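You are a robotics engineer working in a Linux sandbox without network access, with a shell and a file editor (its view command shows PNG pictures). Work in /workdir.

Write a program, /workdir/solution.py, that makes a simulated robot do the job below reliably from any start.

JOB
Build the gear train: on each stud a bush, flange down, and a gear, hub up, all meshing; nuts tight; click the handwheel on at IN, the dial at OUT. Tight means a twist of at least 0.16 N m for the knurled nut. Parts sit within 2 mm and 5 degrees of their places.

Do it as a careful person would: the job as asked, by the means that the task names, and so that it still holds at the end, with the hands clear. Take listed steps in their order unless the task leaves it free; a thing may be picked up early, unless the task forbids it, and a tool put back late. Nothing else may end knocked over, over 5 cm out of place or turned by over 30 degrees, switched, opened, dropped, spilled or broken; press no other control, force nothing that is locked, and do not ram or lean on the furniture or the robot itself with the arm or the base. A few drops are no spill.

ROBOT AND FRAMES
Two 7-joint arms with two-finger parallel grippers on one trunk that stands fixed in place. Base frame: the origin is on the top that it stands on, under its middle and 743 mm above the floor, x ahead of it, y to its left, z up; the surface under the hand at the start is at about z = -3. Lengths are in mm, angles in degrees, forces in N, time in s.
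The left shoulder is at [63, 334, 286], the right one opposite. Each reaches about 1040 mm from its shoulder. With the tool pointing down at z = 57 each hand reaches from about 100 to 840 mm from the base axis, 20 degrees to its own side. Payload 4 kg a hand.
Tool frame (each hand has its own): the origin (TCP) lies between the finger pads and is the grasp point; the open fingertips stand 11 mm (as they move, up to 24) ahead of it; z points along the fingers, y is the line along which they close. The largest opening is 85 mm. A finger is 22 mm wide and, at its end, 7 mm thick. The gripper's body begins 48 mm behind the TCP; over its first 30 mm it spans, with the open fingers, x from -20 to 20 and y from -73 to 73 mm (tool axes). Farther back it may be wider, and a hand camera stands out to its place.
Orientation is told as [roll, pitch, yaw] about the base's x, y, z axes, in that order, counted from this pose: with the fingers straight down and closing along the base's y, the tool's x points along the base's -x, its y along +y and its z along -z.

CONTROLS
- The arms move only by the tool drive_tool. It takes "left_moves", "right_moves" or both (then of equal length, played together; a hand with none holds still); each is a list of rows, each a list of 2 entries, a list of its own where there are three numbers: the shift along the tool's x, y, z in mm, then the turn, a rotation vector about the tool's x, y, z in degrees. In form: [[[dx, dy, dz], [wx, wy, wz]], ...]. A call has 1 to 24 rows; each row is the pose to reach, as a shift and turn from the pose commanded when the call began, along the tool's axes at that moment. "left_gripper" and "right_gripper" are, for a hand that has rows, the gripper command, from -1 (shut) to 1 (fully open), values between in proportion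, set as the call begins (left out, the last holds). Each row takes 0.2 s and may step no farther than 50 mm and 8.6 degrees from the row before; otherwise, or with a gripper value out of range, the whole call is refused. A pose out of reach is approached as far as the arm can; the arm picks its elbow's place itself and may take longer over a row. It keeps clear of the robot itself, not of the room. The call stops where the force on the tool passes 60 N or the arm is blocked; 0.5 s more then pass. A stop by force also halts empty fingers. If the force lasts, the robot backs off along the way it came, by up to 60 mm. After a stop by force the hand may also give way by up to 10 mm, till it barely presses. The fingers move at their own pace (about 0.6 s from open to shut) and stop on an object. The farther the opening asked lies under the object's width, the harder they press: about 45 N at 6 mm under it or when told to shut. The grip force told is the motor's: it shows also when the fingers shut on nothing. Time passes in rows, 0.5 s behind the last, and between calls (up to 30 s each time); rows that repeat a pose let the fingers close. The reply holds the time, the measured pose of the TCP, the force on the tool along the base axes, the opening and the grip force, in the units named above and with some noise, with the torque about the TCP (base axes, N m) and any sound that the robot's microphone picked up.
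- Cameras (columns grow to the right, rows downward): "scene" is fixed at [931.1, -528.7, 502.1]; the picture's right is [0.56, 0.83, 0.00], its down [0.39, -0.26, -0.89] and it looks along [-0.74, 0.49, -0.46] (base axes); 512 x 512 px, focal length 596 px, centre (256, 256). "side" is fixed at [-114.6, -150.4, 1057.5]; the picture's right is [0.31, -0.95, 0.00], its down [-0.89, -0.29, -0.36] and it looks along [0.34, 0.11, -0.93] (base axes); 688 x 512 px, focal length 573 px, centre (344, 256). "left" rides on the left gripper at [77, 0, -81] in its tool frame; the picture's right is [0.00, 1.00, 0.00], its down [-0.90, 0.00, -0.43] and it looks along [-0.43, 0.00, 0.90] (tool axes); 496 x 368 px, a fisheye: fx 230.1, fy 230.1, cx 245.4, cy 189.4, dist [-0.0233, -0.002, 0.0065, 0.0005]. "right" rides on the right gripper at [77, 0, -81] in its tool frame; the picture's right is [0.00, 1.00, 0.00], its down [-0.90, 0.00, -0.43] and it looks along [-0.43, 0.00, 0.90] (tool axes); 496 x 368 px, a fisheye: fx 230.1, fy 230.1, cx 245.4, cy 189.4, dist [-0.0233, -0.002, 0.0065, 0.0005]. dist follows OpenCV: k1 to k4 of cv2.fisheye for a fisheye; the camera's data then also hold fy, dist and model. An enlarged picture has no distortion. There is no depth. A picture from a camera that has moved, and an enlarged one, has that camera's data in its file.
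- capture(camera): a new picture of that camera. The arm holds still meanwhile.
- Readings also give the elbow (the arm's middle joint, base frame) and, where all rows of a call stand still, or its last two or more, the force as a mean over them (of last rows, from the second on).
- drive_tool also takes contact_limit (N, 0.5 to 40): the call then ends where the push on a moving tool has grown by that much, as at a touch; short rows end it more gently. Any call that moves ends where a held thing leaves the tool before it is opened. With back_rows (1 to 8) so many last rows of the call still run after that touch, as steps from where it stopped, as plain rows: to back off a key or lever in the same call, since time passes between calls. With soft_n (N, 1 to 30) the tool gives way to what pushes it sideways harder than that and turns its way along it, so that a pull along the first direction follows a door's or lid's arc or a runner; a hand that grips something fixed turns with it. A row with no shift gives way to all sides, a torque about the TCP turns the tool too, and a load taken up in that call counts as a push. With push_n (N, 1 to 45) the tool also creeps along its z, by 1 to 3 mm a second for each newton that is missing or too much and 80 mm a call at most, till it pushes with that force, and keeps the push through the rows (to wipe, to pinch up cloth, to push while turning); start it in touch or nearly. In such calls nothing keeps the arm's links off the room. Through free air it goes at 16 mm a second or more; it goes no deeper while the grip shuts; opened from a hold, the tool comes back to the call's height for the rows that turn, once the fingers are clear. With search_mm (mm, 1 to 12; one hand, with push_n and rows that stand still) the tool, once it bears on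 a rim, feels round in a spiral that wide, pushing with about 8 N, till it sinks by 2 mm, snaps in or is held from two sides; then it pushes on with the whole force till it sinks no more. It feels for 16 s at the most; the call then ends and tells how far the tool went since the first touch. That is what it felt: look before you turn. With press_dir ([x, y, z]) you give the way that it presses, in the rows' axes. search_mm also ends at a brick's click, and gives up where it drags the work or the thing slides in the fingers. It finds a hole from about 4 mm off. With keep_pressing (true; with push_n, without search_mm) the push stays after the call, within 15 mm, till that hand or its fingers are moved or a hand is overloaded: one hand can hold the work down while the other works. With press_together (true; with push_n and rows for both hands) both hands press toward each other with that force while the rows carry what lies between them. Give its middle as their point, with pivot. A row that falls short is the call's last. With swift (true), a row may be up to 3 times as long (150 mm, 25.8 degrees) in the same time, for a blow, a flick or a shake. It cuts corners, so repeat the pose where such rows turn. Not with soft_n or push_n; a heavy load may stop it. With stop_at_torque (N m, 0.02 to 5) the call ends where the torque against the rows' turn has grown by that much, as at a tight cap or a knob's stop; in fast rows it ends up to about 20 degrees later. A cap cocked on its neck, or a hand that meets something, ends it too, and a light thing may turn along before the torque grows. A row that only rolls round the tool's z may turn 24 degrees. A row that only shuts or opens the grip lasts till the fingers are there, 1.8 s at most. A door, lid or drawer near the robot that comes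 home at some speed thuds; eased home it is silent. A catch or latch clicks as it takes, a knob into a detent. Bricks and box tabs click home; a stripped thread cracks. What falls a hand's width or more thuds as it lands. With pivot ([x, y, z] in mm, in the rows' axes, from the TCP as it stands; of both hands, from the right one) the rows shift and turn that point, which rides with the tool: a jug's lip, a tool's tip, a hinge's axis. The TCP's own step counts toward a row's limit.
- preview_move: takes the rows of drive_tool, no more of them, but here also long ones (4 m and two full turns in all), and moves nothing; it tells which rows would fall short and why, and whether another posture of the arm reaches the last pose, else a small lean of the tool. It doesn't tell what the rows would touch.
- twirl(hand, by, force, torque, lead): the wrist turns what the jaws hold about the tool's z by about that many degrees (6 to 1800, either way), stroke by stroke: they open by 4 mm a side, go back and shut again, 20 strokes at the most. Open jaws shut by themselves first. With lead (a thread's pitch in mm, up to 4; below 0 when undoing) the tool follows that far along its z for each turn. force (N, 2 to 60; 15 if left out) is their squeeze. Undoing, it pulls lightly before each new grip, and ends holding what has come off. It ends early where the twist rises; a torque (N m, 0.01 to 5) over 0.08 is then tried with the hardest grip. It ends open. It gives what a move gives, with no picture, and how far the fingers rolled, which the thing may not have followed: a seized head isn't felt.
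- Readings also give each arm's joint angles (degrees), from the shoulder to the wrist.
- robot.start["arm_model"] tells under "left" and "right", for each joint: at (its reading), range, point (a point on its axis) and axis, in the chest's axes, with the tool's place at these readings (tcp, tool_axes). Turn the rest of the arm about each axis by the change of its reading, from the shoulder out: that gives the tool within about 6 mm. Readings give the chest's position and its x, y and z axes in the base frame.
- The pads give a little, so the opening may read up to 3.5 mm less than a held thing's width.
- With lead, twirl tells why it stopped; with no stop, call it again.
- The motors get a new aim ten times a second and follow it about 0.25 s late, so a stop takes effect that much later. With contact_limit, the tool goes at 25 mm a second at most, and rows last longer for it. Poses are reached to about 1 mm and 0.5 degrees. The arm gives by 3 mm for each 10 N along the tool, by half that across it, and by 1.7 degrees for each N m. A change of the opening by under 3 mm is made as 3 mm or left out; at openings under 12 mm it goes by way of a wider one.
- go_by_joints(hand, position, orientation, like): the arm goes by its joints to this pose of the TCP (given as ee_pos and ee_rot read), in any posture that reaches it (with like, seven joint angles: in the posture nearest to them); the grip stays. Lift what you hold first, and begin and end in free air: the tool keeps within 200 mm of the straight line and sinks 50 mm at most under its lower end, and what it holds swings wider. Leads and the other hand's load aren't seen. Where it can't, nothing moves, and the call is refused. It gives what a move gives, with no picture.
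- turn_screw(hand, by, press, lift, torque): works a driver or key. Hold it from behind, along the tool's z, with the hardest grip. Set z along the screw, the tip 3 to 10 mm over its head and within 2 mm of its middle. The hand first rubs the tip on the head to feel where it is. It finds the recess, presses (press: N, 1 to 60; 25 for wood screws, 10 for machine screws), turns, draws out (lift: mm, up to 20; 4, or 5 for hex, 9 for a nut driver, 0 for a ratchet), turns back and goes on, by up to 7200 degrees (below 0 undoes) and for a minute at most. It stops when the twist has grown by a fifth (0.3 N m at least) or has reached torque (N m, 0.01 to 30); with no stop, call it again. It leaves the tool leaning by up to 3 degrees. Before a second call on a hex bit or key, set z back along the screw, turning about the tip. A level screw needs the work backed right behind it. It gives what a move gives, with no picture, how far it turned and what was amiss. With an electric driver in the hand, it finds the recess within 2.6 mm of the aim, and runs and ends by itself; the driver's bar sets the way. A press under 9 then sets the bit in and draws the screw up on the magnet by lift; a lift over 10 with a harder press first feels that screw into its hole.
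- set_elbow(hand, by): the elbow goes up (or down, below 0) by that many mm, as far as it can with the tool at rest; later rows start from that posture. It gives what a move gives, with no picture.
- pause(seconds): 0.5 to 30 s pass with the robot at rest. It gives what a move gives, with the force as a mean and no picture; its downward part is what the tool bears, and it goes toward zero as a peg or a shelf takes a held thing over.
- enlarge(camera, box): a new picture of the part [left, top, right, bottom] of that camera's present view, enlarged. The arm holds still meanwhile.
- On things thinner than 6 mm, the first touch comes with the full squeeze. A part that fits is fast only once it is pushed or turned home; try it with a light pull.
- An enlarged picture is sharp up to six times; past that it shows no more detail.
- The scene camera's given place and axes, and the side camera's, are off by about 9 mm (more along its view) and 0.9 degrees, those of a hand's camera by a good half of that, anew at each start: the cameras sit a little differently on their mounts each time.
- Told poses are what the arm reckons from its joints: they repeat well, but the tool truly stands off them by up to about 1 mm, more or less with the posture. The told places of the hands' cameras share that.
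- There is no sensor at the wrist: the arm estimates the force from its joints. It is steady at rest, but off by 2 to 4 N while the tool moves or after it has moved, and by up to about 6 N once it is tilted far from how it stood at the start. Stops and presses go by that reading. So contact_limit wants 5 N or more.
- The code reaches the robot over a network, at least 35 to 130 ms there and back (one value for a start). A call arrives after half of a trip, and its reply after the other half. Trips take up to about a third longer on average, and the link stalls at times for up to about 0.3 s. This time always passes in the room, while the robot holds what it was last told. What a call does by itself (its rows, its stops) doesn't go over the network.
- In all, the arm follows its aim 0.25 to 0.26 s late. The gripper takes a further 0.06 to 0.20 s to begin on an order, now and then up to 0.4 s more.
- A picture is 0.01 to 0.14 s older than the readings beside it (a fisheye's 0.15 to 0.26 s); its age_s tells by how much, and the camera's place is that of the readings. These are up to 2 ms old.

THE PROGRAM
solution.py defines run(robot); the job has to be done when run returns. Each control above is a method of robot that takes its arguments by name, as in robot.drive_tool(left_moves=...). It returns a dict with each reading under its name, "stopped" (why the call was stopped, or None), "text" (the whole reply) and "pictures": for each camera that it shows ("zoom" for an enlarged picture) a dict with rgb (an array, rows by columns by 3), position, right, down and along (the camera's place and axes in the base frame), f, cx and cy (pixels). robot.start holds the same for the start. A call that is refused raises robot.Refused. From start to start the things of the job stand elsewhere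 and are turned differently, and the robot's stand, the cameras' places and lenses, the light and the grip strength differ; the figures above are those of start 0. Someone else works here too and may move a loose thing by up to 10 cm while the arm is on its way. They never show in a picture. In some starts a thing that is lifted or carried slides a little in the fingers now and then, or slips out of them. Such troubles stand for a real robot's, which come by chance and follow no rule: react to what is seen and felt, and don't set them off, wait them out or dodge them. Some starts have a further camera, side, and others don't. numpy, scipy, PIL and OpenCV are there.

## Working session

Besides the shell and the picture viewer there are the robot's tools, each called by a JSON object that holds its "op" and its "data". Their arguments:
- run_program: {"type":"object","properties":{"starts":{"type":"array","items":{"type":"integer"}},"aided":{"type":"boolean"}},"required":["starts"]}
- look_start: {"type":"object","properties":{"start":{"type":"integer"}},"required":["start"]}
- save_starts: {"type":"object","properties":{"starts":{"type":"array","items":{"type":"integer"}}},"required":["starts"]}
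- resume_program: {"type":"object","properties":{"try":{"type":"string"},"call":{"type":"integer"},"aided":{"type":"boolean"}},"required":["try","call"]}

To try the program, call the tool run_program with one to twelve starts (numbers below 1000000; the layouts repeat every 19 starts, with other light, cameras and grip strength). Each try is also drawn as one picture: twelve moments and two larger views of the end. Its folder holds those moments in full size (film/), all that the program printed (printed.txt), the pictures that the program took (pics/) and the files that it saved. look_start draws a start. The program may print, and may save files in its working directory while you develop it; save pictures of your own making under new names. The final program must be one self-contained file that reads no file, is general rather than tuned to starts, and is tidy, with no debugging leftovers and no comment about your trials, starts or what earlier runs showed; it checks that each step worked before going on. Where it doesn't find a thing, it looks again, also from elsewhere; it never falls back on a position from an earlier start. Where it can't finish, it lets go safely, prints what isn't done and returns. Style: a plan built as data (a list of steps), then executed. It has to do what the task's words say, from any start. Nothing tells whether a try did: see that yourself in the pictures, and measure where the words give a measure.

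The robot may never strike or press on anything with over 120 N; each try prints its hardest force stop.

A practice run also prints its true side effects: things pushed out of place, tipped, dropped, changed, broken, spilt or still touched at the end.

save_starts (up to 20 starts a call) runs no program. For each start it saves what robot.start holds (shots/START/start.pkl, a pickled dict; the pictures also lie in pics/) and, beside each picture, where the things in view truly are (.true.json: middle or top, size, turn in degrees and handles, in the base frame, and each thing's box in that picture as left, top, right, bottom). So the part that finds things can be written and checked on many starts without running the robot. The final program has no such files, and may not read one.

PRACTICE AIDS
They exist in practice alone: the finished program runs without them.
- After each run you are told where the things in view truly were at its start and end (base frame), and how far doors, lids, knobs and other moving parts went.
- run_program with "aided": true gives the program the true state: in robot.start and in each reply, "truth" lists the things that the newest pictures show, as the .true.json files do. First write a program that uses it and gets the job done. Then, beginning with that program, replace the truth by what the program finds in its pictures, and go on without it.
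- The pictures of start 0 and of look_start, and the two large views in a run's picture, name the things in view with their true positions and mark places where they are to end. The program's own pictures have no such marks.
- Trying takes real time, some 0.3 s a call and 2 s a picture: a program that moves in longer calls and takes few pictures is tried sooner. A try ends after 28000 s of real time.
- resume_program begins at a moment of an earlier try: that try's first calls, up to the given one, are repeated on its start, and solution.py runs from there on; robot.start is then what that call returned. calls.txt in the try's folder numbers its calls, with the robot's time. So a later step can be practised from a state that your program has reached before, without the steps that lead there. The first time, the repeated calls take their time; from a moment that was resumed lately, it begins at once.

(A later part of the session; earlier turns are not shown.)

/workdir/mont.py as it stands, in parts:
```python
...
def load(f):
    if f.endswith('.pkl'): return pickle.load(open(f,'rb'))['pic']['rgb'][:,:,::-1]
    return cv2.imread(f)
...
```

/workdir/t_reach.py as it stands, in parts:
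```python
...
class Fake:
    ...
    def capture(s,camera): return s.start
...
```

```bash
cd /workdir && for r in 010_start0 010_start3 010_start7 010_start8 009_start10; do echo "#### $r"; awk '/===== gear/{p=1} /===== nut/{p=0} p' runs/$r/log.txt | grep -E "=====|take|lower|press" | sed -E "s/\[\('.*//; s/take (.*) gear (left|right).*/take \1 \2/" | cut -c1-200; done
```

```text
#### 010_start0
[323 362s] ===== gear in mesh on stud 1
[325 366s] take smallest right
[342 386s] lower 0.8 [-0.55 -0.21 17.19] [-1.05  1.18  1.4 ]
[353 396s] press 0.0:9 -0.1:19 -2.1:23 -5.0:25 -10.0:26 -13.1:26 -16.2:30 -16.3:39 -16.3:44 -16.3:49 0.89 
[359 402s] ===== gear in mesh on stud 2
[369 427s] take large left
[387 450s] lower 0.8 [-1.08  0.02 16.7 ] [ 0.52 -0.61  1.9 ]
[396 458s] press -0.2:9 -2.4:15 -6.1:16 -10.1:16 -13.8:17 -14.2:26 -14.6:37 -14.6:45 2.1 
[402 464s] ===== gear in mesh on stud 3
[408 479s] take small right
[426 502s] lower 0.8 [-0.5  -0.1  18.74] [1.79 1.5  0.3 ]
[437 512s] press -0.0:10 -1.1:15 -2.8:20 -5.3:24 -11.4:19 -15.5:19 -17.2:26 -17.2:34 -17.2:44 -17.2:48 1.44 
[443 517s] ===== gear in mesh on stud 4
[446 522s] take largest right
[465 544s] lower 0.8 [ 0.26  0.23 22.14] [ 0.53 -0.41  3.8 ]
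[467 563s] lower 0.8 [-1.23  0.34 17.84] [-0.08  0.84  5.  ]
[474 569s] press 0.0:9 0.0:19 -1.9:25 -4.4:28 -4.4:38 -4.5:45 13.34 
[486 580s] press -2.6:5 -2.6:13 -2.7:23 -5.3:28 -9.5:27 -13.0:27 -14.3:35 -14.3:44 -14.3:47 1.74 
[492 585s] ===== gear in mesh on stud 5
[494 589s] take medium right
[513 612s] lower 0.8 [ 0.14 -0.34 22.89] [-0.06  2.02  1.2 ]
[515 629s] lower 0.8 [-0.07  1.26 16.3 ] [0.75 1.06 0.5 ]
[525 638s] press 0.0:10 -0.9:16 -4.2:18 -8.5:17 -11.4:19 -13.5:25 -13.8:34 -13.8:44 -13.8:46 2.5 
#### 010_start3
[352 394s] ===== gear in mesh on stud 1
[356 401s] take smallest right
[366 413s] ===== gear in mesh on stud 1
[368 415s] take smallest right
[390 449s] take smallest right
[407 470s] lower 0.8 [-1.02 -1.11 14.9 ] [-1.81 -2.53  1.8 ]
[418 480s] press -0.4:6 -0.4:14 -3.6:15 -7.5:15 -11.6:16 -12.7:22 -13.6:28 -13.7:37 -13.7:43 -13.7:47 1.2 
[424 486s] ===== gear in mesh on stud 2
[426 491s] take large right
[446 517s] lower 0.8 [-1.14 -1.21 18.35] [ 0.18 -1.33  3.8 ]
[458 528s] press -0.0:8 -0.0:17 -1.3:21 -3.3:27 -7.1:28 -11.5:28 -14.9:28 -16.6:33 -16.7:42 -16.7:44 -16.8:49 1.65 
[464 534s] ===== gear in mesh on stud 3
[466 539s] take small right
[485 562s] lower 0.8 [ 1.06 -0.05 23.1 ] [-0.77  1.63  2.2 ]
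[487 581s] lower 0.8 [-1.93 -2.2  11.59] [-0.74  0.31  1.5 ]
[494 588s] press -0.5:9 -0.5:19 -2.5:23 -2.7:34 -3.5:40 -3.8:45 8.09 
[505 598s] press -3.6:3 -3.8:11 -4.8:19 -9.0:18 -10.4:24 -10.4:36 -10.5:44 -10.5:48 0.79 
[511 603s] ===== gear in mesh on stud 4
[517 618s] take largest right
[539 649s] lower 0.8 [-0.36 -0.39 17.39] [ 1.7  -2.26  4.69]
[549 659s] press -0.4:7 -0.5:18 -3.9:20 -7.9:21 -12.2:21 -14.4:26 -15.7:33 -15.7:42 -15.7:48 1.9 
[555 664s] ===== gear in mesh on stud 5
[564 709s] take medium left
[583 731s] lower 0.8 [ 0.38 -0.47 14.92] [ 0.33  1.67 -0.5 ]
[593 741s] press 0.0:7 -0.2:16 -4.2:17 -8.4:17 -12.3:18 -13.8:25 -13.9:34 -13.9:43 -13.9:48 1.12 
#### 010_start7
[315 411s] ===== gear in mesh on stud 1
[320 424s] take smallest right
[330 436s] ===== gear in mesh on stud 1
[332 439s] take smallest right
[352 466s] lower 0.8 [-0.92  0.18 19.89] [-1.29  0.17 -2.  ]
[362 475s] press 0.0:6 0.0:13 -0.9:17 -1.7:23 -3.7:26 -4.3:33 -6.7:35 -6.7:42 -6.8:45 13.19 
[375 487s] press -3.8:2 -8.5:2 -11.5:2 -12.5:8 -12.5:15 -12.6:22 -12.6:29 -13.4:34 -13.5:42 -13.5:46 2.19 
[381 492s] ===== gear in mesh on stud 2
[383 496s] take large right
[404 523s] lower 0.8 [-0.35  0.3  20.69] [ 0.44 -0.89  0.5 ]
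[416 534s] press 0.0:7 -0.2:15 -2.1:18 -3.1:24 -4.2:29 -7.1:31 -11.5:30 -15.5:31 -18.1:34 -18.1:42 -18.1:45 2.39 
[422 540s] ===== gear in mesh on stud 3
[431 551s] ===== gear in mesh on stud 3
[439 557s] ===== gear in mesh on stud 3
[447 568s] ===== gear in mesh on stud 3
[455 575s] ===== gear in mesh on stud 3
[464 585s] ===== gear in mesh on stud 3
[472 593s] ===== gear in mesh on stud 3
[483 604s] ===== gear in mesh on stud 3
#### 010_start8
[343 468s] ===== gear in mesh on stud 1
[345 473s] take smallest right
[363 503s] lower 0.8 [-0.72  0.22 21.89] [0.99 1.39 0.2 ]
[371 510s] press -0.1:10 -2.8:13 -3.6:19 -6.4:24 -6.6:33 -8.7:38 -8.8:45 13.09 
[380 518s] press -3.6:3 -3.6:12 -3.6:23 -3.6:33 -3.7:43 -3.8:47 12.59 
[389 526s] press -3.1:4 -3.2:16 -3.2:25 -3.2:36 -3.3:43 -3.4:48 12.59 
[398 534s] press -2.9:2 -2.9:12 -2.9:22 -2.9:33 -3.0:42 -3.2:48 12.09 
[406 541s] ===== gear in mesh on stud 1
[408 544s] take smallest right
[423 560s] press -0.1:10 -0.2:20 -3.0:23 -3.3:33 -9.8:26 -9.8:38 -9.9:43 -10.1:48 4.45 
[430 566s] ===== gear in mesh on stud 1
[432 568s] take smallest right
[444 581s] press 0.0:10 -0.1:21 -1.8:26 -1.9:36 -2.0:45 4.3 
[451 587s] ===== gear in mesh on stud 2
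[454 593s] take large right
[474 617s] lower 0.8 [ 0.18 -0.37 19.24] [0.4  0.48 0.9 ]
[485 627s] press 0.0:8 -0.6:15 -2.4:21 -6.5:20 -10.1:20 -15.1:22 -17.1:24 -17.2:34 -17.2:44 -17.2:49 2.04 
[491 633s] ===== gear in mesh on stud 3
[497 647s] take small right
[518 673s] lower 0.8 [ 0.08 -0.68 17.64] [ 1.3  -2.26 -0.6 ]
[529 683s] press 0.0:9 -0.2:18 -2.7:21 -4.3:28 -7.0:28 -12.0:28 -15.7:28 -15.9:37 -16.1:44 -16.1:46 1.54 
[535 688s] ===== gear in mesh on stud 4
[544 711s] take largest left
[563 733s] lower 0.8 [-0.18  0.02 21.02] [0.25 0.34 3.2 ]
[575 744s] press -0.1:9 -1.8:17 -2.8:24 -5.4:28 -7.5:33 -7.5:42 -12.4:34 -16.2:33 -19.4:35 -19.4:44 -19.4:49 1.72 
[581 749s] ===== gear in mesh on stud 5
[583 753s] take medium left
[603 776s] lower 0.8 [-0.2   0.25 16.81] [ 1.66 -0.42 -0.6 ]
[614 786s] press 0.0:7 -1.1:13 -2.4:19 -9.1:12 -12.8:12 -14.0:21 -15.0:25 -15.0:35 -15.0:44 -15.0:48 1.91 
#### 009_start10
[320 354s] ===== gear on stud 1
[322 358s] take smallest left
[340 376s] lower 36 [ 0.42 -0.11 35.98] [-2.3  1.9  0.2] [-0.42 -0.6   0.1 ]
[342 379s] ===== gear on stud 1
[375 404s] take smallest left
[393 423s] lower 36 [ 0.1   0.15 36.28] [ 0.9 -0.2 -1. ] [-0.12 -0.1  -0.21]
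[396 426s] lower 29 [ 0.35 -0.   29.18] [-1.5  2.4 -1.5] [-0.57 -0.43 -0.13]
[397 427s] lower 2 [ 0.43 -0.86 24.98] [-1.6 -0.8 -0.8] [-0.19 -0.35 -0.04]
[417 443s] ===== gear on stud 2
[422 453s] take large left
[441 474s] lower 48.6 [ 0.51 -0.4  48.59] [-1.6  0.2  0.6] [-0.33 -0.5  -0.06]
[443 476s] ===== gear on stud 2
[548 579s] take large left
[568 602s] lower 48.6 [-0.17 -0.44 48.18] [-2.   2.8 -2.2] [-0.63 -0.48 -0.03]
[571 604s] lower 41.6 [ 0.42  0.08 41.48] [-1.   1.3 -2.4] [-0.41 -0.5  -0.1 ]
[572 607s] lower 2 [ 0.26 -0.42 24.28] [ 0.   2.4 -3.6] [-0.55 -0.16 -0.01]
[606 633s] ===== gear on stud 3
[608 637s] take small left
[626 655s] lower 48.6 [-0.15 -0.6  48.67] [-0.9  0.6 -0.9] [-0.16 -0.26 -0.03]
[629 658s] lower 41.6 [ 0.2   0.19 41.37] [ 0.3  1.5 -1.6] [-0.35 -0.16 -0.1 ]
[630 661s] lower 2 [ 0.53  0.1  20.37] [-2.1 -0.2 -1.3] [-0.23 -0.41 -0.07]
[650 678s] ===== gear on stud 4
[652 682s] take largest left
[668 699s] lower 48.6 [-0.57 -0.36 48.68] [-2.9  1.1 -2.3] [-0.28 -0.36  0.08]
[671 702s] lower 41.6 [-0.43  0.05 41.88] [-1.8  1.7 -2. ] [-0.34 -0.48  0.  ]
[672 705s] lower 2 [ 0.31 -0.36 22.38] [-2.3  0.3 -2. ] [-0.1  -0.41 -0.03]
[705 730s] ===== gear on stud 5
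[712 746s] take medium right
[728 762s] lower 36 [ 0.   -0.   35.11] [ 0.6 -0.5 -2.8] [ 0.12  0.23 -0.23]
[731 764s] lower 29 [-0.28 -0.28 28.96] [-1.4 -1.7 -2.3] [ 0.36  0.08 -0.05]
[732 766s] lower 2 [ 0.02  0.22 25.16] [ 0.1 -2.1 -0.7] [ 0.39  0.24 -0.14]
```

```bash
cd /workdir && for r in 010_start0 010_start3 010_start7 010_start8; do echo "#### $r"; awk '/===== gear/{p=1} /===== nut/{p=0} p' runs/$r/log.txt | grep -E "held|press" | sed -E "s/ +/ /g; s/slid \[[^]]*\]//; s/press.* ([0-9.]+) \[\(/press \1 [(/" | cut -c1-170; done
```

```text
#### 010_start0
[340 382s] held 24.0  0.77 true [('rain gear', ([ 0.22, -0.6 , 34. ]), 0, 93.0)]
[353 396s] press 0.89 [('rain gear', ([ 0.1 , -0.17, 33. ]), 0, 94.0), ('gear bush', ([ 0.11, -0.16, 36. ]), 0, 73.0)]
[384 444s] held 23.2  0.67 true [('rain gear', ([-0.65, -0.68, 33.5 ]), 0, -153.0)]
[396 458s] press 2.1 [('rain gear', ([-0.9, -0.4, 33.1]), 0, -156.0), ('gear bush', ([-0.13, 0.24, 36.1 ]), 0, -80.0)]
[423 496s] held 23.2  0.73 true [('rain gear', ([ 0.35, 0.29, 34. ]), 0, -44.0)]
[437 512s] press 1.44 [('rain gear', ([ 0.54, 0.17, 32.9 ]), 0, -44.0), ('gear bush', ([ 0.55, 0.17, 35.9 ]), 0, -97.0)]
[462 538s] held 23.7  0.73 true [('rain gear', ([ 0.2 , 0.46, 34.7 ]), 0, -157.0)]
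[466 561s] drive_tool {'stopped': 'stopped in row 1 (right hand): it sank and bears again, or is held from two sides (M)', 'the right tool went since the first touch': [-
[474 569s] press 13.34 [('gear bush', ([ 1.24, 0.35, 47.71]), 0, 114.0), ('rain gear', ([ 0.47, -0.22, 35.71]), 4, -163.0)]
[486 580s] press 1.74 [('gear bush', ([ 0.53, 0.4 , 36.1 ]), 0, 118.0), ('rain gear', ([ 1.06, -0.49, 33.11]), 1, -160.0)]
[510 607s] held 24.0  0.77 true [('rain gear', ([ 0.56, -0.36, 34.5 ]), 0, -76.0)]
[514 627s] drive_tool {'stopped': 'stopped in row 1 (right hand): it sank and bears again, or is held from two sides (M)', 'the right tool went since the first touch': [-
[525 638s] press 2.5 [('gear bush', ([ 1.18, 0.11, 36.23]), 0, 114.0), ('rain gear', ([ 0.3 , -0.33, 33.22]), 1, -69.0)]
#### 010_start3
[365 412s] drive_tool {'stopped': 'stopped in row 3 (right hand): the held thing left the tool (M)'}
[405 465s] held 23.6  0.66 true [('rain gear', ([ 0.04, 0.48, 34. ]), 0, 20.0)]
[418 480s] press 1.2 [('gear bush', ([ 0.56, 1.3 , 35.6 ]), 0, 81.0), ('rain gear', ([ 0.06, 0.42, 32.6 ]), 0, 17.0)]
[443 510s] held 24.0  0.6 true [('rain gear', ([-0.07, 0.64, 33.8 ]), 0, 148.0)]
[458 528s] press 1.65 [('rain gear', ([ 0.2 , 0.86, 32.9 ]), 0, 143.0), ('gear bush', ([ 0.21, 0.87, 35.9 ]), 0, 23.0)]
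[482 556s] held 23.6  0.77 true [('rain gear', ([ 0.49, -0.13, 33.3 ]), 0, 70.0)]
[494 588s] press 8.09 [('rain gear', ([ 0.79, 0.04, 33.1 ]), 1, 73.0), ('gear bush', ([-0.1 , 0.52, 42.1 ]), 1, 169.0)]
[505 598s] press 0.79 [('rain gear', ([ 0.77, 0.15, 32.8 ]), 0, 80.0), ('gear bush', ([-0.16, 0.55, 35.8 ]), 0, 175.0)]
[536 643s] held 24.0  0.54 true [('rain gear', ([-0.55, 0.52, 34.51]), 0, 175.0)]
[549 659s] press 1.9 [('gear bush', ([ 0.75, 0.48, 35. ]), 0, -34.0), ('rain gear', ([-0.1 , -0.06, 33. ]), 0, 177.0)]
[580 726s] held 23.6  0.66 true [('rain gear', ([-0.49, -0.82, 33.4 ]), 0, 157.0)]
[593 741s] press 1.12 [('gear bush', ([-0.4 , -0.31, 36.6 ]), 0, -19.0), ('rain gear', ([-0.39, -0.3 , 33.6 ]), 0, 162.0)]
#### 010_start7
[330 436s] drive_tool {'stopped': 'stopped in row 3 (right hand): the held thing left the tool (M)', 'heard': 'thud'}
[350 461s] held 24.1  0.78 true [('rain gear', ([ 0.74, 0.12, 34.5 ]), 0, -32.0)]
[362 475s] press 13.19 [('rain gear', ([ 1.19, 0.1 , 33.2 ]), 1, -33.0), ('gear bush', ([ 1.19, 0.09, 37.2 ]), 0, 52.0)]
[375 487s] press 2.19 [('rain gear', ([ 1.34, 0.33, 33.2 ]), 0, -25.0), ('gear bush', ([ 1.35, 0.32, 36.2 ]), 0, 61.0)]
[401 517s] held 24.1  0.7 true [('rain gear', ([ 0.39, 0.15, 33.6 ]), 0, 34.0)]
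[416 534s] press 2.39 [('rain gear', ([ 0.07, -0.57, 33.3 ]), 0, 38.0), ('gear bush', ([ 0.07, -0.56, 36.3 ]), 0, -154.0)]
#### 010_start8
[361 499s] held 24.0  0.79 true [('rain gear', ([-0.04, -0.39, 34.5 ]), 0, 138.0)]
[371 510s] press 13.09 [('rain gear', ([ 0.13, -0.06, 33.3 ]), 1, 138.0), ('gear bush', ([ 1.12, -0.3 , 47.3 ]), 0, 18.0)]
[380 518s] press 12.59 [('rain gear', ([-0.5 , -0.27, 32.8 ]), 1, 147.0), ('gear bush', ([ 0.52, -0.31, 46.8 ]), 0, 27.0)]
[389 526s] press 12.59 [('rain gear', ([-0.08, -0.33, 32.8 ]), 1, 155.0), ('gear bush', ([ 0.92, -0.22, 46.8 ]), 0, 36.0)]
[398 534s] press 12.09 [('rain gear', ([-0.08, -0.46, 32.3 ]), 1, 164.0), ('gear bush', ([ 0.9 , -0.19, 46.3 ]), 0, 44.0)]
[423 560s] press 4.45 [('rain gear', ([-0.1 , -0.27, 32.4 ]), 0, 179.0), ('gear bush', ([-0.1 , -0.25, 39.4 ]), 0, 59.0)]
[444 581s] press 4.3 [('rain gear', ([ 0.5 , -0.28, 32.8 ]), 0, 179.0), ('gear bush', ([ 0.5 , -0.26, 38.8 ]), 0, 58.0)]
[471 611s] held 24.0  0.67 true [('rain gear', ([-0.8 , -0.12, 33.8 ]), 0, -16.0)]
[485 627s] press 2.04 [('gear bush', ([-1.34, -0.18, 35.5 ]), 0, 161.0), ('rain gear', ([-0.41, -0.54, 32.5 ]), 0, -22.0)]
[515 666s] held 23.6  0.8 true [('rain gear', ([-0.16, 0.45, 34.7 ]), 0, 67.0)]
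[529 683s] press 1.54 [('rain gear', ([ 0.52, -0.2 , 33.2 ]), 0, 72.0), ('gear bush', ([ 0.52, -0.22, 36.2 ]), 0, 12.0)]
[560 728s] held 23.6  0.71 true [('rain gear', ([ 0.82, -0.3 , 34.3 ]), 0, -24.0)]
[575 744s] press 1.72 [('gear bush', ([ 0.69, 0.12, 35.6 ]), 0, -123.0), ('rain gear', ([ 0.86, -0.87, 32.6 ]), 0, -33.0)]
[600 770s] held 24.0  0.74 true [('rain gear', ([ 0.51, -0.13, 33.4 ]), 0, 47.0)]
[614 786s] press 1.91 [('gear bush', ([ 0.85, -0.54, 35.7 ]), 0, 6.0), ('rain gear', ([ 0.85, -0.53, 32.7 ]), 0, 55.0)]
```

```bash
cd /workdir && sed -n 352,376p runs/010_start7/calls.txt | cut -c1-260; python - <<'E'
import json
t=json.load(open('shots/8/pics/000_scene.true.json'))
T=t if isinstance(t,list) else t.get('things',t)
for x in T:
    if any(k in x['name'] for k in ('smallest','bush','board')): print(x)
E
```

```text
352 465.5 s drive_tool
353 466.5 s drive_tool
354 467.4 s drive_tool
355 468.4 s drive_tool
356 469.3 s drive_tool
357 470.3 s drive_tool
358 471.2 s drive_tool
359 472.2 s drive_tool
360 473.1 s drive_tool
361 473.9 s drive_tool
362 474.8 s drive_tool
363 475.6 s drive_tool
364 476.6 s drive_tool
365 477.5 s drive_tool
366 478.4 s drive_tool
367 479.4 s drive_tool
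368 480.4 s drive_tool
369 481.3 s drive_tool
370 482.2 s drive_tool
371 483.2 s drive_tool
372 484.1 s drive_tool
373 485.1 s drive_tool
374 485.9 s drive_tool
375 486.6 s drive_tool
376 487.8 s drive_tool
{'name': 'gear bush', 'centre': [1.0, 164.0, 7.0], 'size': [21.0, 21.0, 25.0], 'yaw': 176.0, 'tilt': 0, 'foot_top_z': [-5.0, 20.0], 'box': [346, 278, 357, 292]}
{'name': 'smallest train gear', 'centre': [381.0, 198.0, 6.0], 'size': [35.0, 35.0, 21.0], 'yaw': -72.0, 'tilt': 0, 'foot_top_z': [-5.0, 16.0], 'box': [393, 354, 417, 375]}
{'name': 'gear bush', 'centre': [-183.0, -57.0, 7.0], 'size': [21.0, 21.0, 25.0], 'yaw': 67.0, 'tilt': 0, 'foot_top_z': [-5.0, 20.0], 'box': [240, 256, 249, 268]}
{'name': 'gear bush', 'centre': [273.0, -108.0, 7.0], 'size': [21.0, 21.0, 25.0], 'yaw': 48.0, 'tilt': 0, 'foot_top_z': [-5.0, 20.0], 'box': [201, 330, 214, 347]}
{'name': 'gear bush', 'centre': [524.0, 50.0, 7.0], 'size': [21.0, 21.0, 25.0], 'yaw': -167.0, 'tilt': 0, 'foot_top_z': [-5.0, 20.0], 'box': [305, 399, 322, 422]}
{'name': 'gear bush', 'centre': [443.0, 186.0, 7.0], 'size': [21.0, 21.0, 25.0], 'yaw': -20.0, 'tilt': 0, 'foot_top_z': [-5.0, 20.0], 'box': [397, 371, 412, 392]}
```

```bash
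cd /workdir && awk '/===== bush on stud 1/{p=1} /===== bush on stud 2/{p=0} p' runs/010_start7/log.txt | cut -c1-220; awk '/===== gear in mesh on stud 1/{p=1} /===== gear in mesh on stud 2/{p=0} p' runs/010_start7/log.txt | cut -c1-260; ls runs/010_start7/film; grep -h "lower -2" runs/010_start*/log.txt | cut -c1-100
```

```text
[133 136s] ===== bush on stud 1
[135 149s] take bush right [259.56  71.36  -2.93] lean 0.0 43.73
[138 152s] recognise bush [259.75  71.39  -2.92] [0.81 0.3  0.42 0.12 0.13] 0.84
[143 158s] gripped 14.1 [-0.39  0.13 32.02] [-0.52  0.44 32.13] 0.71 true [('gear bush', ([ 0.23, -0.43, 32.2 ]), 0, 37.0)]
[151 166s] held 14.1 slid [0.02 0.4  0.5 ] 0.68 true [('gear bush', ([ 0.59,  0.21, 32.2 ]), 0, 52.0)]
[153 172s] lower -2 [-0.09  0.5   0.3 ] [-0.49 -2.01 -4.2 ]
[158 176s] on stud bush [-0.01  0.2   0.5 ] 0.8 [('gear bush', [167.0, 211.0, 34.0], 0)]
[315 411s] ===== gear in mesh on stud 1
[320 424s] take smallest gear right [ 166.26 -113.08   -2.93] lean 0.0 172.05
[323 426s] recognise smallest gear [ 165.68 -113.03   -2.93] [0.27 0.7  0.27 0.1  0.15] 0.73
[328 433s] gripped 24.1 [-0.24  0.08 33.83] [-0.29  0.31 33.84] 0.81 true [('rain gear', ([ 0.07,  0.68, 33.9 ]), 0, 27.0)]
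[330 436s]    drive_tool {'stopped': 'stopped in row 3 (right hand): the held thing left the tool (M)', 'heard': 'thud'}
[330 436s] TROUBLE gear in mesh on stud 1 the smallest gear is not in the fingers any more
[330 436s] dropped at [ 166.23 -112.52  117.36] [231.8   28.61 120.29]
[330 436s] ===== gear in mesh on stud 1
[332 439s] take smallest gear right [ 166.23 -112.52   -2.93] lean 0.0 155.47
[335 441s] recognise smallest gear [ 162.16 -111.63   -2.93] [0.37 0.82 0.37 0.1  0.14] 0.81
[340 448s] gripped 24.1 [-0.15 -0.16 33.93] [ 0.22  0.12 33.94] 0.82 true [('rain gear', ([ 0.26,  0.12, 34.  ]), 0, 13.0)]
[350 461s] held 24.1 slid [0.01 0.2  0.  ] 0.78 true [('rain gear', ([ 0.74,  0.12, 34.5 ]), 0, -32.0)]
[352 466s]    drive_tool {'stopped': "stopped in row 12 (right hand): TOUCH"}
[352 466s] lower 0.8 [-0.92  0.18 19.89] [-1.29  0.17 -2.  ]
[362 475s] press 0.0:6 0.0:13 -0.9:17 -1.7:23 -3.7:26 -4.3:33 -6.7:35 -6.7:42 -6.8:45 13.19 [('rain gear', ([ 1.19,  0.1 , 33.2 ]), 1, -33.0), ('gear bush', ([ 1.19,  0.09, 37.2 ]), 0, 52.0)]
[375 487s] press -3.8:2 -8.5:2 -11.5:2 -12.5:8 -12.5:15 -12.6:22 -12.6:29 -13.4:34 -13.5:42 -13.5:46 2.19 [('rain gear', ([ 1.34,  0.33, 33.2 ]), 0, -25.0), ('gear bush', ([ 1.35,  0.32, 36.2 ]), 0, 61.0)]
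[380 491s] on stud smallest gear [-0.38  0.13  3.55] 0.76 [('rain gear', [167.0, 211.0, 35.0], 0), ('gear bush', [167.0, 211.0, 34.0], 0)]
00_0s.png
01_20s.png
02_52s.png
03_91s.png
04_121s.png
05_150s.png
06_193s.png
07_245s.png
08_309s.png
09_406s.png
10_506s.png
11_619s.png
[195 200s] lower -2 [-0.04  0.17  0.35] [-1.9   3.01 -5.59]
[220 230s] lower -2 [-0.56  0.4  21.9 ] [0.1  1.6  0.49]
[222 233s] lower -2 [-0.61  0.68 -0.6 ] [-0.6   1.09 -2.6 ]
[247 264s] lower -2 [-0.61  0.44 -0.3 ] [-1.99  4.51 -4.8 ]
[292 324s] lower -2 [-0.36  0.35  0.7 ] [-0.14  1.7  -3.9 ]
[317 356s] lower -2 [-0.4   0.13 -0.15] [ 0.68  2.6  -3.4 ]
[219 215s] lower -2 [-1.62 -1.16 -0.  ] [-4.33  1.07 -5.58]
[244 242s] lower -2 [ 0.06 -0.13 35.8 ] [-0.35  0.07  0.2 ]
[246 246s] lower -2 [-2.   -1.05 -0.81] [-1.63  1.06 -2.9 ]
[271 278s] lower -2 [-1.85 -0.74  0.14] [-4.02 -0.15 -4.79]
[296 312s] lower -2 [-0.94 -0.77 22.15] [0.04 0.63 0.4 ]
[298 322s] lower -2 [-1.14 -1.04 -0.16] [-1.82  0.56 -4.49]
[346 388s] lower -2 [-1.42 -0.2   0.19] [-3.01  0.91 -5.19]
[153 172s] lower -2 [-0.09  0.5   0.3 ] [-0.49 -2.01 -4.2 ]
[183 208s] lower -2 [-0.27  0.38 -0.2 ] [ 1.77 -1.06 -4.8 ]
[255 325s] lower -2 [-0.14  0.52  0.25] [ 0.5  -0.51 -6.9 ]
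[280 358s] lower -2 [-0.1   0.25 -0.  ] [ 0.4  -0.62 -5.8 ]
[309 406s] lower -2 [-0.31 -0.35 -0.23] [ 1.21 -3.61 -3.7 ]
[219 285s] lower -2 [-0.28  0.2   0.21] [ 2.31 -0.4  -4.6 ]
[251 332s] lower -2 [ 0.03  0.19 -0.45] [-0.51  1.09 -3.3 ]
[276 366s] lower -2 [-0.04  0.18  0.25] [ 0.9  2.3 -4.2]
[301 400s] lower -2 [ 0.15 -0.17  0.55] [-0.91  0.61 -4.1 ]
[337 462s] lower -2 [-0.32 -0.6   0.09] [-3.29 -2.44 -4.39]
```

```bash
cd /workdir && cat > exp_head.py <<'E'
import numpy as np
from scipy.spatial.transform import Rotation as R
np.set_printoptions(precision=2, suppress=True, linewidth=200)
class X:
    def __init__(s, robot):
        s.r=robot; s.o=robot.pause(seconds=.5); o=s.o
        s.h='left' if o['left_ee_pos'][2]<o['right_ee_pos'][2] else 'right'
        s.o=robot.capture(camera=s.h); s.o=robot.pause(seconds=.5)
        s.p0=s.g('ee_pos'); s.A=R.from_euler('xyz',s.g('ee_rot'),degrees=True).as_matrix()@np.diag([-1,1,-1.])
        s.log('start')
    def g(s,k): return np.array(s.o[s.h+'_'+k],float)
    def log(s,tag):
        p=s.g('ee_pos')
        T=[(t['name'][-4:],t['foot_top_z'][0],t['tilt'],t['yaw']) for t in sorted(s.o.get('truth') or [],key=lambda t:t['name'][-4:]) if np.linalg.norm(t['centre'][:2]-p[:2])<10]
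        print(tag,(p-s.p0)@s.A,s.g('contact_force')@s.A,s.g('wrist_torque')@s.A,T,s.o.get('heard') or '',s.o.get('stopped') or '',file=open('log.txt','a'))
    def mv(s,rows,tag='',grip=None,**k):
        k[s.h+'_moves']=[[list(map(float,a)),list(map(float,b))] for a,b in rows]
        if grip is not None: k[s.h+'_gripper']=grip/42.5-1
        s.o=s.r.drive_tool(**k); s.log(tag)
    def press(s,F):
        for _ in range(30):
            l=F-s.g('contact_force')[2]
            if l<2: break
            d=np.clip(.3*l,1.2,3); s.mv([([0,0,d/2],[0,0,0]),([0,0,d],[0,0,0])],'press')
            if s.o['stopped']: break
Z=[0,0,0]
E
cat exp_head.py > solution.py; cat >> solution.py <<'E'
def run(robot):
    x=X(robot); x.press(46)
    x.o=robot.pause(seconds=3); x.log('pause')
    x.press(56)
    x.o=robot.pause(seconds=3); x.log('pause')
E
```

```text
(no output)
```

{"op": "resume_program", "data": {"try": "010_start8", "call": 371, "aided": true}}

```text
start 8: the program ran to its end; ended at 533 s after 19 calls; force stops 0; side effects: cg gear is still touched; picture: runs/011_start8/film.png
truly, at the start (base frame, mm): gear bush middle [1.0, 164.0, 7.0], turned 176.0 degrees; smallest train gear middle [381.0, 198.0, 6.0], turned -72.0 degrees; gear bush middle [-183.0, -57.0, 7.0], turned 67.0 degrees; large train gear middle [459.0, -216.0, 6.0], turned -90.0 degrees; gear bush middle [273.0, -108.0, 7.0], turned 48.0 degrees; small train gear middle [-63.0, 267.0, 6.0], turned 157.0 degrees; gear bush middle [524.0, 50.0, 7.0], turned -167.0 degrees; largest train gear middle [18.0, -149.0, 6.0], turned -69.0 degrees; gear bush middle [443.0, 186.0, 7.0], turned -20.0 degrees; medium train gear middle [449.0, 65.0, 6.0], turned 92.0 degrees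; knurled nut middle [116.0, 212.0, 3.0], turned 82.0 degrees; knurled nut middle [409.0, -98.0, 3.0], turned 60.0 degrees; knurled nut middle [396.0, -223.0, 3.0], turned 100.0 degrees; handwheel middle [208.0, 263.0, 17.0], turned -57.0 degrees; dial middle [261.0, 169.0, 5.0], turned 17.0 degrees
truly, at the end (base frame, mm): gear bush middle [173.0, 43.0, 31.0], turned 162.0 degrees; smallest train gear middle [132.0, 26.0, 33.0], turned 138.0 degrees; gear bush middle [311.0, 17.0, 31.0], turned 6.0 degrees; large train gear middle [459.0, -216.0, 6.0], turned -90.0 degrees; gear bush middle [132.0, 26.0, 31.0], turned 18.0 degrees; small train gear middle [-63.0, 267.0, 6.0], turned 157.0 degrees; gear bush middle [260.0, 41.0, 31.0], turned -122.0 degrees; largest train gear middle [18.0, -149.0, 6.0], turned -69.0 degrees; gear bush middle [214.0, 16.0, 31.0], turned 11.0 degrees; medium train gear middle [449.0, 65.0, 6.0], turned 92.0 degrees; knurled nut middle [116.0, 212.0, 3.0], turned 82.0 degrees; knurled nut middle [409.0, -98.0, 3.0], turned 60.0 degrees; knurled nut middle [396.0, -223.0, 3.0], turned 100.0 degrees; handwheel middle [208.0, 263.0, 17.0], turned -57.0 degrees; dial middle [261.0, 169.0, 5.0], turned 17.0 degrees
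```

{"op": "resume_program", "data": {"try": "010_start7", "call": 352, "aided": true}}

```text
start 7: the program ran to its end; ended at 492 s after 23 calls; force stops 0; side effects: cg gear is still touched; picture: runs/012_start7/film.png
truly, at the start (base frame, mm): gear bush middle [176.0, 353.0, 10.0], turned 139.0 degrees; smallest train gear middle [166.0, -113.0, 8.0], turned 27.0 degrees; gear bush middle [109.0, 405.0, 10.0], turned 11.0 degrees; large train gear middle [326.0, 107.0, 8.0], turned 79.0 degrees; gear bush middle [107.0, -61.0, 10.0], turned -95.0 degrees; small train gear middle [-57.0, 325.0, 8.0], turned -117.0 degrees; gear bush middle [60.0, -165.0, 10.0], turned 50.0 degrees; largest train gear middle [404.0, 524.0, 8.0], turned -128.0 degrees; gear bush middle [259.0, 71.0, 10.0], turned 37.0 degrees; medium train gear middle [264.0, -137.0, 8.0], turned 136.0 degrees; knurled nut middle [404.0, 282.0, 5.0], turned 124.0 degrees; knurled nut middle [177.0, 413.0, 5.0], turned -87.0 degrees; knurled nut middle [351.0, -58.0, 5.0], turned -19.0 degrees; handwheel middle [273.0, 326.0, 19.0], turned -55.0 degrees; dial middle [-10.0, -137.0, 7.0], turned -75.0 degrees; calculator middle [408.0, -426.0, 7.0], turned -106.0 degrees
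truly, at the end (base frame, mm): gear bush middle [175.0, 82.0, 34.0], turned 124.0 degrees; smallest train gear middle [167.0, 212.0, 35.0], turned -33.0 degrees; gear bush middle [153.0, 130.0, 34.0], turned 38.0 degrees; large train gear middle [326.0, 107.0, 8.0], turned 79.0 degrees; gear bush middle [181.0, 169.0, 34.0], turned -154.0 degrees; small train gear middle [-57.0, 325.0, 8.0], turned -117.0 degrees; gear bush middle [149.0, 32.0, 34.0], turned 51.0 degrees; largest train gear middle [404.0, 524.0, 8.0], turned -128.0 degrees; gear bush middle [167.0, 212.0, 34.0], turned 52.0 degrees; medium train gear middle [264.0, -137.0, 8.0], turned 136.0 degrees; knurled nut middle [404.0, 282.0, 5.0], turned 124.0 degrees; knurled nut middle [177.0, 413.0, 5.0], turned -87.0 degrees; knurled nut middle [351.0, -58.0, 5.0], turned -19.0 degrees; handwheel middle [273.0, 326.0, 19.0], turned -55.0 degrees; dial middle [-10.0, -137.0, 7.0], turned -75.0 degrees
```

```bash
cd /workdir; cat runs/011_start8/log.txt | sed -E 's/ +/ /g'; echo; cat runs/012_start7/log.txt | sed -E 's/ +/ /g'
```

```text
start [0. 0. 0.] [-1.49 -0.94 0.9 ] [ 0.21 -0.05 -0.2 ] [('bush', 19.0, 0, 18.0), ('gear', 33.0, 1, 138.0)] 
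press [ 0.07 -0.12 0. ] [-0.99 0.98 -4.3 ] [ 0.12 -0.06 -0.2 ] [('bush', 19.0, 0, 18.0), ('gear', 33.0, 1, 138.0)] 
press [ 0.17 -0.15 -0. ] [ -2.54 1.79 -15.5 ] [-0.03 0.02 -0.19] [('bush', 19.0, 0, 18.0), ('gear', 33.0, 1, 138.0)] 
press [ 0.17 -0.15 -0. ] [ -2.59 2.41 -19.7 ] [-0.05 0.03 -0.16] [('bush', 19.0, 0, 18.0), ('gear', 33.0, 1, 138.0)] 
press [ 0.17 -0.15 -0. ] [ -2.62 4.26 -27.8 ] [-0.11 0.03 -0.2 ] [('bush', 19.0, 0, 18.0), ('gear', 33.0, 0, 138.0)] 
press [ 0.26 -0.17 0.1 ] [ -2.95 5.78 -35.31] [-0.16 0.02 -0.17] [('bush', 19.0, 0, 18.0), ('gear', 33.0, 0, 138.0)] 
press [ 0.26 -0.17 0.2 ] [ -3.18 7.28 -42.81] [-0.2 0.05 -0.17] [('bush', 19.0, 0, 18.0), ('gear', 33.0, 0, 138.0)] 
press [ 0.24 -0.27 0.3 ] [ -3.37 7.74 -45.31] [-0.24 0.06 -0.17] [('bush', 19.0, 0, 18.0), ('gear', 33.0, 0, 138.0)] 
pause [ 0.24 -0.27 0.6 ] [ -3.49 7.67 -44.71] [-0.21 0.11 -0.18] [('bush', 19.0, 0, 18.0), ('gear', 33.0, 0, 138.0)] 
press [ 0.07 -0.12 1.6 ] [ -4.01 8.83 -50.41] [-0.28 0.1 -0.15] [('bush', 19.0, 0, 18.0), ('gear', 32.0, 0, 138.0)] 
press [ 0.24 -0.26 3.4 ] [ -4.28 8.6 -49.71] [-0.29 0.06 -0.15] [('bush', 19.0, 0, 18.0), ('gear', 30.0, 0, 138.0)] 
press [ 0.34 -0.29 5.1 ] [ -3.85 8.27 -49.71] [-0.3 0.02 -0.17] [('bush', 19.0, 0, 18.0), ('gear', 28.0, 0, 138.0)] 
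press [ 0.32 -0.38 7.5 ] [ -3.86 7.86 -50.11] [-0.35 0.06 -0.17] [('bush', 19.0, 0, 18.0), ('gear', 26.0, 0, 138.0)] 
press [ 0.11 -0.42 10.1 ] [ -2.34 6.94 -49.11] [-0.38 -0.06 -0.14] [('bush', 19.0, 0, 18.0), ('gear', 23.0, 0, 138.0)] 
press [ 0.55 -0.33 11.2 ] [ -2.66 6.92 -51.11] [-0.41 -0.09 -0.15] [('bush', 19.0, 0, 18.0), ('gear', 22.0, 0, 138.0)] 
press [ 0.55 -0.33 11.3 ] [ -2.63 7.83 -54.71] [-0.4 -0.12 -0.13] [('bush', 19.0, 0, 18.0), ('gear', 22.0, 0, 138.0)] 
pause [ 0.52 -0.43 11.3 ] [ -2.84 8.61 -55.31] [-0.23 -0.06 0.01] [('bush', 19.0, 0, 18.0), ('gear', 22.0, 0, 138.0)] 

start [0. 0. 0.] [-1.34 0.08 -1.4 ] [ 0.05 0.25 -0.09] [('bush', 21.0, 0, 52.0), ('gear', 40.0, 4, -33.0)] 
press [0.01 0.22 0. ] [ 0.84 -0.71 -6.8 ] [ 0.09 0.21 -0.08] [('bush', 21.0, 0, 52.0), ('gear', 40.0, 4, -33.0)] 
press [0.1 0.17 0. ] [ 0.98 -0.44 -11.4 ] [ 0.07 0.3 -0.08] [('bush', 21.0, 0, 52.0), ('gear', 40.0, 4, -33.0)] 
press [0.01 0.22 0.2 ] [ 2.55 -1.11 -16.51] [ 0.14 0.37 -0.1 ] [('bush', 21.0, 0, 52.0), ('gear', 40.0, 4, -33.0)] 
press [-0.08 0.05 1.5 ] [ 2.41 -2.53 -19.11] [ 0.02 0.12 -0.06] [('bush', 21.0, 0, 52.0), ('gear', 38.0, 5, -33.0)] 
press [-0.22 0.01 1.6 ] [ 4.69 -3.15 -23.81] [-0.01 0.21 -0.09] [('bush', 21.0, 0, 52.0), ('gear', 38.0, 6, -33.0)] 
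press [-0.48 0.16 2.9 ] [ 4.18 -4.24 -26.81] [ 0.13 0.46 -0.14] [('bush', 21.0, 0, 52.0), ('gear', 36.0, 6, -33.0)] 
press [-0.43 0.24 3.8 ] [ 6.97 -4.58 -31.32] [ 0.03 0.5 -0.09] [('bush', 21.0, 0, 52.0), ('gear', 35.0, 6, -33.0)] 
press [-0.29 0.28 4.5 ] [ 7.16 -5.84 -35.32] [ 0.07 0.49 -0.12] [('bush', 21.0, 0, 52.0), ('gear', 35.0, 6, -33.0)] 
press [-0.1 0.4 5.8] [ 9.45 -5.66 -37.73] [ 0.02 0.45 -0.1 ] [('bush', 21.0, 0, 52.0), ('gear', 33.0, 6, -33.0)] 
press [-0.28 0.27 11.1 ] [ 7.69 -5.92 -33.82] [-0.11 0.48 -0.16] [('bush', 21.0, 0, 52.0), ('gear', 30.0, 3, -33.0)] 
press [-0.22 0.35 14. ] [ 8.35 -5.37 -34.62] [-0.05 0.42 -0.17] [('bush', 21.0, 0, 52.0), ('gear', 28.0, 1, -33.0)] 
press [-0.44 0.36 16.9 ] [ 7.85 -5.43 -34.62] [ 0.03 0.24 -0.27] [('bush', 21.0, 0, 52.0), ('gear', 25.0, 0, -33.0)] 
press [-0.53 0.41 17.5 ] [ 9.81 -6.21 -39.03] [ 0.11 0.19 -0.22] [('bush', 21.0, 0, 52.0), ('gear', 24.0, 0, -33.0)] 
press [-0.53 0.41 17.5 ] [ 11.28 -7.06 -43.53] [ 0.11 0.24 -0.22] [('bush', 21.0, 0, 52.0), ('gear', 24.0, 0, -33.0)] 
press [-0.53 0.41 17.5 ] [ 11.95 -7.09 -45.13] [ 0.13 0.24 -0.2 ] [('bush', 21.0, 0, 52.0), ('gear', 24.0, 0, -33.0)] 
pause [-0.53 0.41 17.5 ] [ 11.21 -6.78 -43.83] [ 0.1 0.18 -0.25] [('bush', 21.0, 0, 52.0), ('gear', 24.0, 0, -33.0)] 
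press [-0.53 0.41 17.5 ] [ 13.24 -8.42 -50.74] [ 0. 0.37 -0.31] [('bush', 21.0, 0, 52.0), ('gear', 24.0, 0, -33.0)] 
press [-0.53 0.41 17.6 ] [ 13.84 -8.18 -51.84] [ 0.11 0.27 -0.29] [('bush', 21.0, 0, 52.0), ('gear', 24.0, 0, -33.0)] 
press [-0.53 0.41 17.6 ] [ 15.2 -9.2 -56.24] [ 0.14 0.48 -0.21] [('bush', 21.0, 0, 52.0), ('gear', 24.0, 0, -33.0)] 
pause [-0.53 0.41 17.6 ] [ 14.97 -9.41 -55.54] [-0.04 0.3 -0.39] [('bush', 21.0, 0, 52.0), ('gear', 24.0, 0, -33.0)] 
```

```bash
cd /workdir && cat exp_head.py > solution.py; cat >> solution.py <<'E'
def run(robot):
    x=X(robot); x.press(38)
    for name,a,b in [('x',[1.2,0,0],Z),('y',[0,1.2,0],Z),('rx',Z,[1.5,0,0]),('ry',Z,[0,1.5,0]),('rz',Z,[0,0,8])]:
        a,b=np.array(a),np.array(b)
        for k in (1,-1,-1,1):
            x.mv([(k*a,k*b)],name+str(k),pivot=[0,0,26])
E
```

```text
(no output)
```

{"op": "resume_program", "data": {"try": "010_start8", "call": 371, "aided": true}}

```text
start 8: the program ran to its end; ended at 533 s after 29 calls; force stops 0; side effects: cg gear is still touched; picture: runs/013_start8/film.png
truly, at the start (base frame, mm): gear bush middle [1.0, 164.0, 7.0], turned 176.0 degrees; smallest train gear middle [381.0, 198.0, 6.0], turned -72.0 degrees; gear bush middle [-183.0, -57.0, 7.0], turned 67.0 degrees; large train gear middle [459.0, -216.0, 6.0], turned -90.0 degrees; gear bush middle [273.0, -108.0, 7.0], turned 48.0 degrees; small train gear middle [-63.0, 267.0, 6.0], turned 157.0 degrees; gear bush middle [524.0, 50.0, 7.0], turned -167.0 degrees; largest train gear middle [18.0, -149.0, 6.0], turned -69.0 degrees; gear bush middle [443.0, 186.0, 7.0], turned -20.0 degrees; medium train gear middle [449.0, 65.0, 6.0], turned 92.0 degrees; knurled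 nut middle [116.0, 212.0, 3.0], turned 82.0 degrees; knurled nut middle [409.0, -98.0, 3.0], turned 60.0 degrees; knurled nut middle [396.0, -223.0, 3.0], turned 100.0 degrees; handwheel middle [208.0, 263.0, 17.0], turned -57.0 degrees; dial middle [261.0, 169.0, 5.0], turned 17.0 degrees
truly, at the end (base frame, mm): gear bush middle [173.0, 43.0, 31.0], turned 162.0 degrees; smallest train gear middle [132.0, 27.0, 37.0], turned 138.0 degrees; gear bush middle [311.0, 17.0, 31.0], turned 6.0 degrees; large train gear middle [459.0, -216.0, 6.0], turned -90.0 degrees; gear bush middle [132.0, 26.0, 31.0], turned 18.0 degrees; small train gear middle [-63.0, 267.0, 6.0], turned 157.0 degrees; gear bush middle [260.0, 41.0, 31.0], turned -122.0 degrees; largest train gear middle [18.0, -149.0, 6.0], turned -69.0 degrees; gear bush middle [214.0, 16.0, 31.0], turned 11.0 degrees; medium train gear middle [449.0, 65.0, 6.0], turned 92.0 degrees; knurled nut middle [116.0, 212.0, 3.0], turned 82.0 degrees; knurled nut middle [409.0, -98.0, 3.0], turned 60.0 degrees; knurled nut middle [396.0, -223.0, 3.0], turned 100.0 degrees; handwheel middle [208.0, 263.0, 17.0], turned -57.0 degrees; dial middle [261.0, 169.0, 5.0], turned 17.0 degrees
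```

```bash
cd /workdir; cat runs/013_start8/log.txt | sed -E 's/ +/ /g'; cat exp_head.py > solution.py; cat >> solution.py <<'E'
def run(robot):
    x=X(robot); x.mv([([0,0,-1],Z)],'open',grip=29);x.mv([(Z,Z)],'open'); x.press(54)
E
```

```text
start [0. 0. 0.] [-1.49 -0.94 0.9 ] [ 0.21 -0.05 -0.2 ] [('bush', 19.0, 0, 18.0), ('gear', 33.0, 1, 138.0)] 
press [ 0.07 -0.12 0. ] [-0.99 0.98 -4.4 ] [ 0.13 -0.06 -0.17] [('bush', 19.0, 0, 18.0), ('gear', 33.0, 1, 138.0)] 
press [ 0.17 -0.15 -0. ] [ -2.57 1.69 -16. ] [-0.01 0.08 -0.19] [('bush', 19.0, 0, 18.0), ('gear', 33.0, 1, 138.0)] 
press [ 0.17 -0.15 -0. ] [ -2.59 2.41 -20.6 ] [-0.07 0.09 -0.17] [('bush', 19.0, 0, 18.0), ('gear', 33.0, 1, 138.0)] 
press [ 0.17 -0.15 -0. ] [ -2.84 4.22 -28.4 ] [-0.12 0.06 -0.22] [('bush', 19.0, 0, 18.0), ('gear', 33.0, 0, 138.0)] 
press [ 0.26 -0.17 0.1 ] [ -3.14 5.83 -36. ] [-0.16 0.06 -0.16] [('bush', 19.0, 0, 18.0), ('gear', 33.0, 0, 138.0)] 
press [ 0.26 -0.17 0.1 ] [ -3.24 6.27 -38.51] [-0.17 0.07 -0.17] [('bush', 19.0, 0, 18.0), ('gear', 33.0, 0, 138.0)] 
x1 [ 0.26 -0.17 0.2 ] [ -4.97 7.14 -41.3 ] [-0.18 0.08 -0.14] [('bush', 19.0, 0, 18.0), ('gear', 33.0, 0, 138.0)] 
x-1 [ 0.26 -0.17 0.3 ] [ -3.26 6.17 -38.01] [-0.19 0.05 -0.17] [('bush', 19.0, 0, 18.0), ('gear', 33.0, 0, 138.0)] 
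x-1 [ 0.24 -0.27 0.3 ] [ -0.81 7.59 -38.61] [-0.21 0.15 -0.15] [('bush', 19.0, 0, 18.0), ('gear', 33.0, 1, 138.0)] 
x1 [ 0.24 -0.27 0.4 ] [ -3.24 6.27 -38.81] [-0.2 0.11 -0.13] [('bush', 19.0, 0, 18.0), ('gear', 33.0, 0, 138.0)] 
y1 [ 0.24 -0.27 0.5 ] [ -4.02 4.51 -38.2 ] [-0.19 0.05 -0.13] [('bush', 19.0, 0, 18.0), ('gear', 33.0, 0, 138.0)] 
y-1 [ 0.24 -0.27 0.5 ] [ -3.33 6.29 -38.31] [-0.18 0.07 -0.14] [('bush', 19.0, 0, 18.0), ('gear', 33.0, 0, 138.0)] 
y-1 [ 0.34 -0.3 0.5 ] [ -2.62 8.17 -39.01] [-0.15 0.12 -0.15] [('bush', 19.0, 0, 18.0), ('gear', 33.0, 0, 138.0)] 
y1 [ 0.34 -0.3 0.6 ] [ -3.4 6.42 -38.91] [-0.18 0.09 -0.11] [('bush', 19.0, 0, 18.0), ('gear', 33.0, 0, 138.0)] 
rx1 [0.46 0.19 0.5 ] [ -2.04 4.92 -38.01] [-0.51 -0.26 -0.17] [('bush', 19.0, 1, 18.0), ('gear', 33.0, 1, 138.0)] 
rx-1 [ 0.41 -0.42 0.8 ] [ -2.44 6.16 -37.91] [-0.16 -0.02 -0.02] [('bush', 19.0, 0, 18.0), ('gear', 33.0, 0, 138.0)] 
rx-1 [ 0.18 -0.87 1. ] [ -2.81 8.23 -37.91] [ 0.32 0.17 -0.08] [('bush', 19.0, 0, 18.0), ('gear', 32.0, 1, 138.0)] 
rx1 [ 0.36 -0.61 1.2 ] [ -1.4 5.78 -36.81] [-0.23 -0.15 0.02] [('bush', 19.0, 0, 18.0), ('gear', 32.0, 1, 138.0)] 
ry1 [-0.08 -0.7 1.4 ] [ -3.56 5.43 -35.6 ] [-0.22 0.04 -0.03] [('bush', 19.0, 0, 18.0), ('gear', 32.0, 1, 138.0)] 
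ry-1 [ 0.36 -0.61 1.4 ] [ -2.84 6.58 -35.71] [-0.15 0.03 0.06] [('bush', 19.0, 0, 18.0), ('gear', 32.0, 1, 138.0)] 
ry-1 [ 0.82 -0.42 1.5 ] [ -2.31 7.38 -34.41] [ 0.09 -0.01 0.02] [('bush', 19.0, 0, 18.0), ('gear', 32.0, 1, 138.0)] 
ry1 [ 0.7 -0.49 2.4 ] [ -1.74 4.85 -31.91] [-0.16 -0.26 0.01] [('bush', 19.0, 0, 18.0), ('gear', 31.0, 0, 138.0)] 
rz1 [ 0.79 -0.92 5.8 ] [ -0.55 3.09 -25.9 ] [-0.16 -0.25 -0.12] [('bush', 19.0, 0, 17.0), ('gear', 28.0, 0, 130.0)] 
rz-1 [ 0.8 -0.92 7.3 ] [ -0.31 2.42 -22. ] [-0. -0.13 -0.11] [('bush', 19.0, 0, 18.0), ('gear', 26.0, 1, 138.0)] 
rz-1 [ 0.53 -1.16 7.4 ] [ -3.41 2.83 -20.9 ] [ 0.04 0.12 -0.08] [('bush', 19.0, 0, 25.0), ('gear', 26.0, 0, 146.0)] 
rz1 [ 0.87 -1.04 7.4 ] [ -2.61 2.72 -21.8 ] [ 0.02 0.25 -0.21] [('bush', 19.0, 0, 18.0), ('gear', 26.0, 0, 138.0)] 
```

{"op": "resume_program", "data": {"try": "010_start8", "call": 371, "aided": true}}

```text
start 8: the program ran to its end; ended at 526 s after 17 calls; force stops 0; side effects: cg gear is still touched; picture: runs/014_start8/film.png
truly, at the start (base frame, mm): gear bush middle [1.0, 164.0, 7.0], turned 176.0 degrees; smallest train gear middle [381.0, 198.0, 6.0], turned -72.0 degrees; gear bush middle [-183.0, -57.0, 7.0], turned 67.0 degrees; large train gear middle [459.0, -216.0, 6.0], turned -90.0 degrees; gear bush middle [273.0, -108.0, 7.0], turned 48.0 degrees; small train gear middle [-63.0, 267.0, 6.0], turned 157.0 degrees; gear bush middle [524.0, 50.0, 7.0], turned -167.0 degrees; largest train gear middle [18.0, -149.0, 6.0], turned -69.0 degrees; gear bush middle [443.0, 186.0, 7.0], turned -20.0 degrees; medium train gear middle [449.0, 65.0, 6.0], turned 92.0 degrees; knurled nut middle [116.0, 212.0, 3.0], turned 82.0 degrees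; knurled nut middle [409.0, -98.0, 3.0], turned 60.0 degrees; knurled nut middle [396.0, -223.0, 3.0], turned 100.0 degrees; handwheel middle [208.0, 263.0, 17.0], turned -57.0 degrees; dial middle [261.0, 169.0, 5.0], turned 17.0 degrees
truly, at the end (base frame, mm): gear bush middle [173.0, 43.0, 31.0], turned 162.0 degrees; smallest train gear middle [132.0, 27.0, 33.0], turned 138.0 degrees; gear bush middle [311.0, 17.0, 31.0], turned 6.0 degrees; large train gear middle [459.0, -216.0, 6.0], turned -90.0 degrees; gear bush middle [132.0, 26.0, 31.0], turned 18.0 degrees; small train gear middle [-63.0, 267.0, 6.0], turned 157.0 degrees; gear bush middle [260.0, 41.0, 31.0], turned -122.0 degrees; largest train gear middle [18.0, -149.0, 6.0], turned -69.0 degrees; gear bush middle [214.0, 16.0, 31.0], turned 11.0 degrees; medium train gear middle [449.0, 65.0, 6.0], turned 92.0 degrees; knurled nut middle [116.0, 212.0, 3.0], turned 82.0 degrees; knurled nut middle [409.0, -98.0, 3.0], turned 60.0 degrees; knurled nut middle [396.0, -223.0, 3.0], turned 100.0 degrees; handwheel middle [208.0, 263.0, 17.0], turned -57.0 degrees; dial middle [261.0, 169.0, 5.0], turned 17.0 degrees
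```

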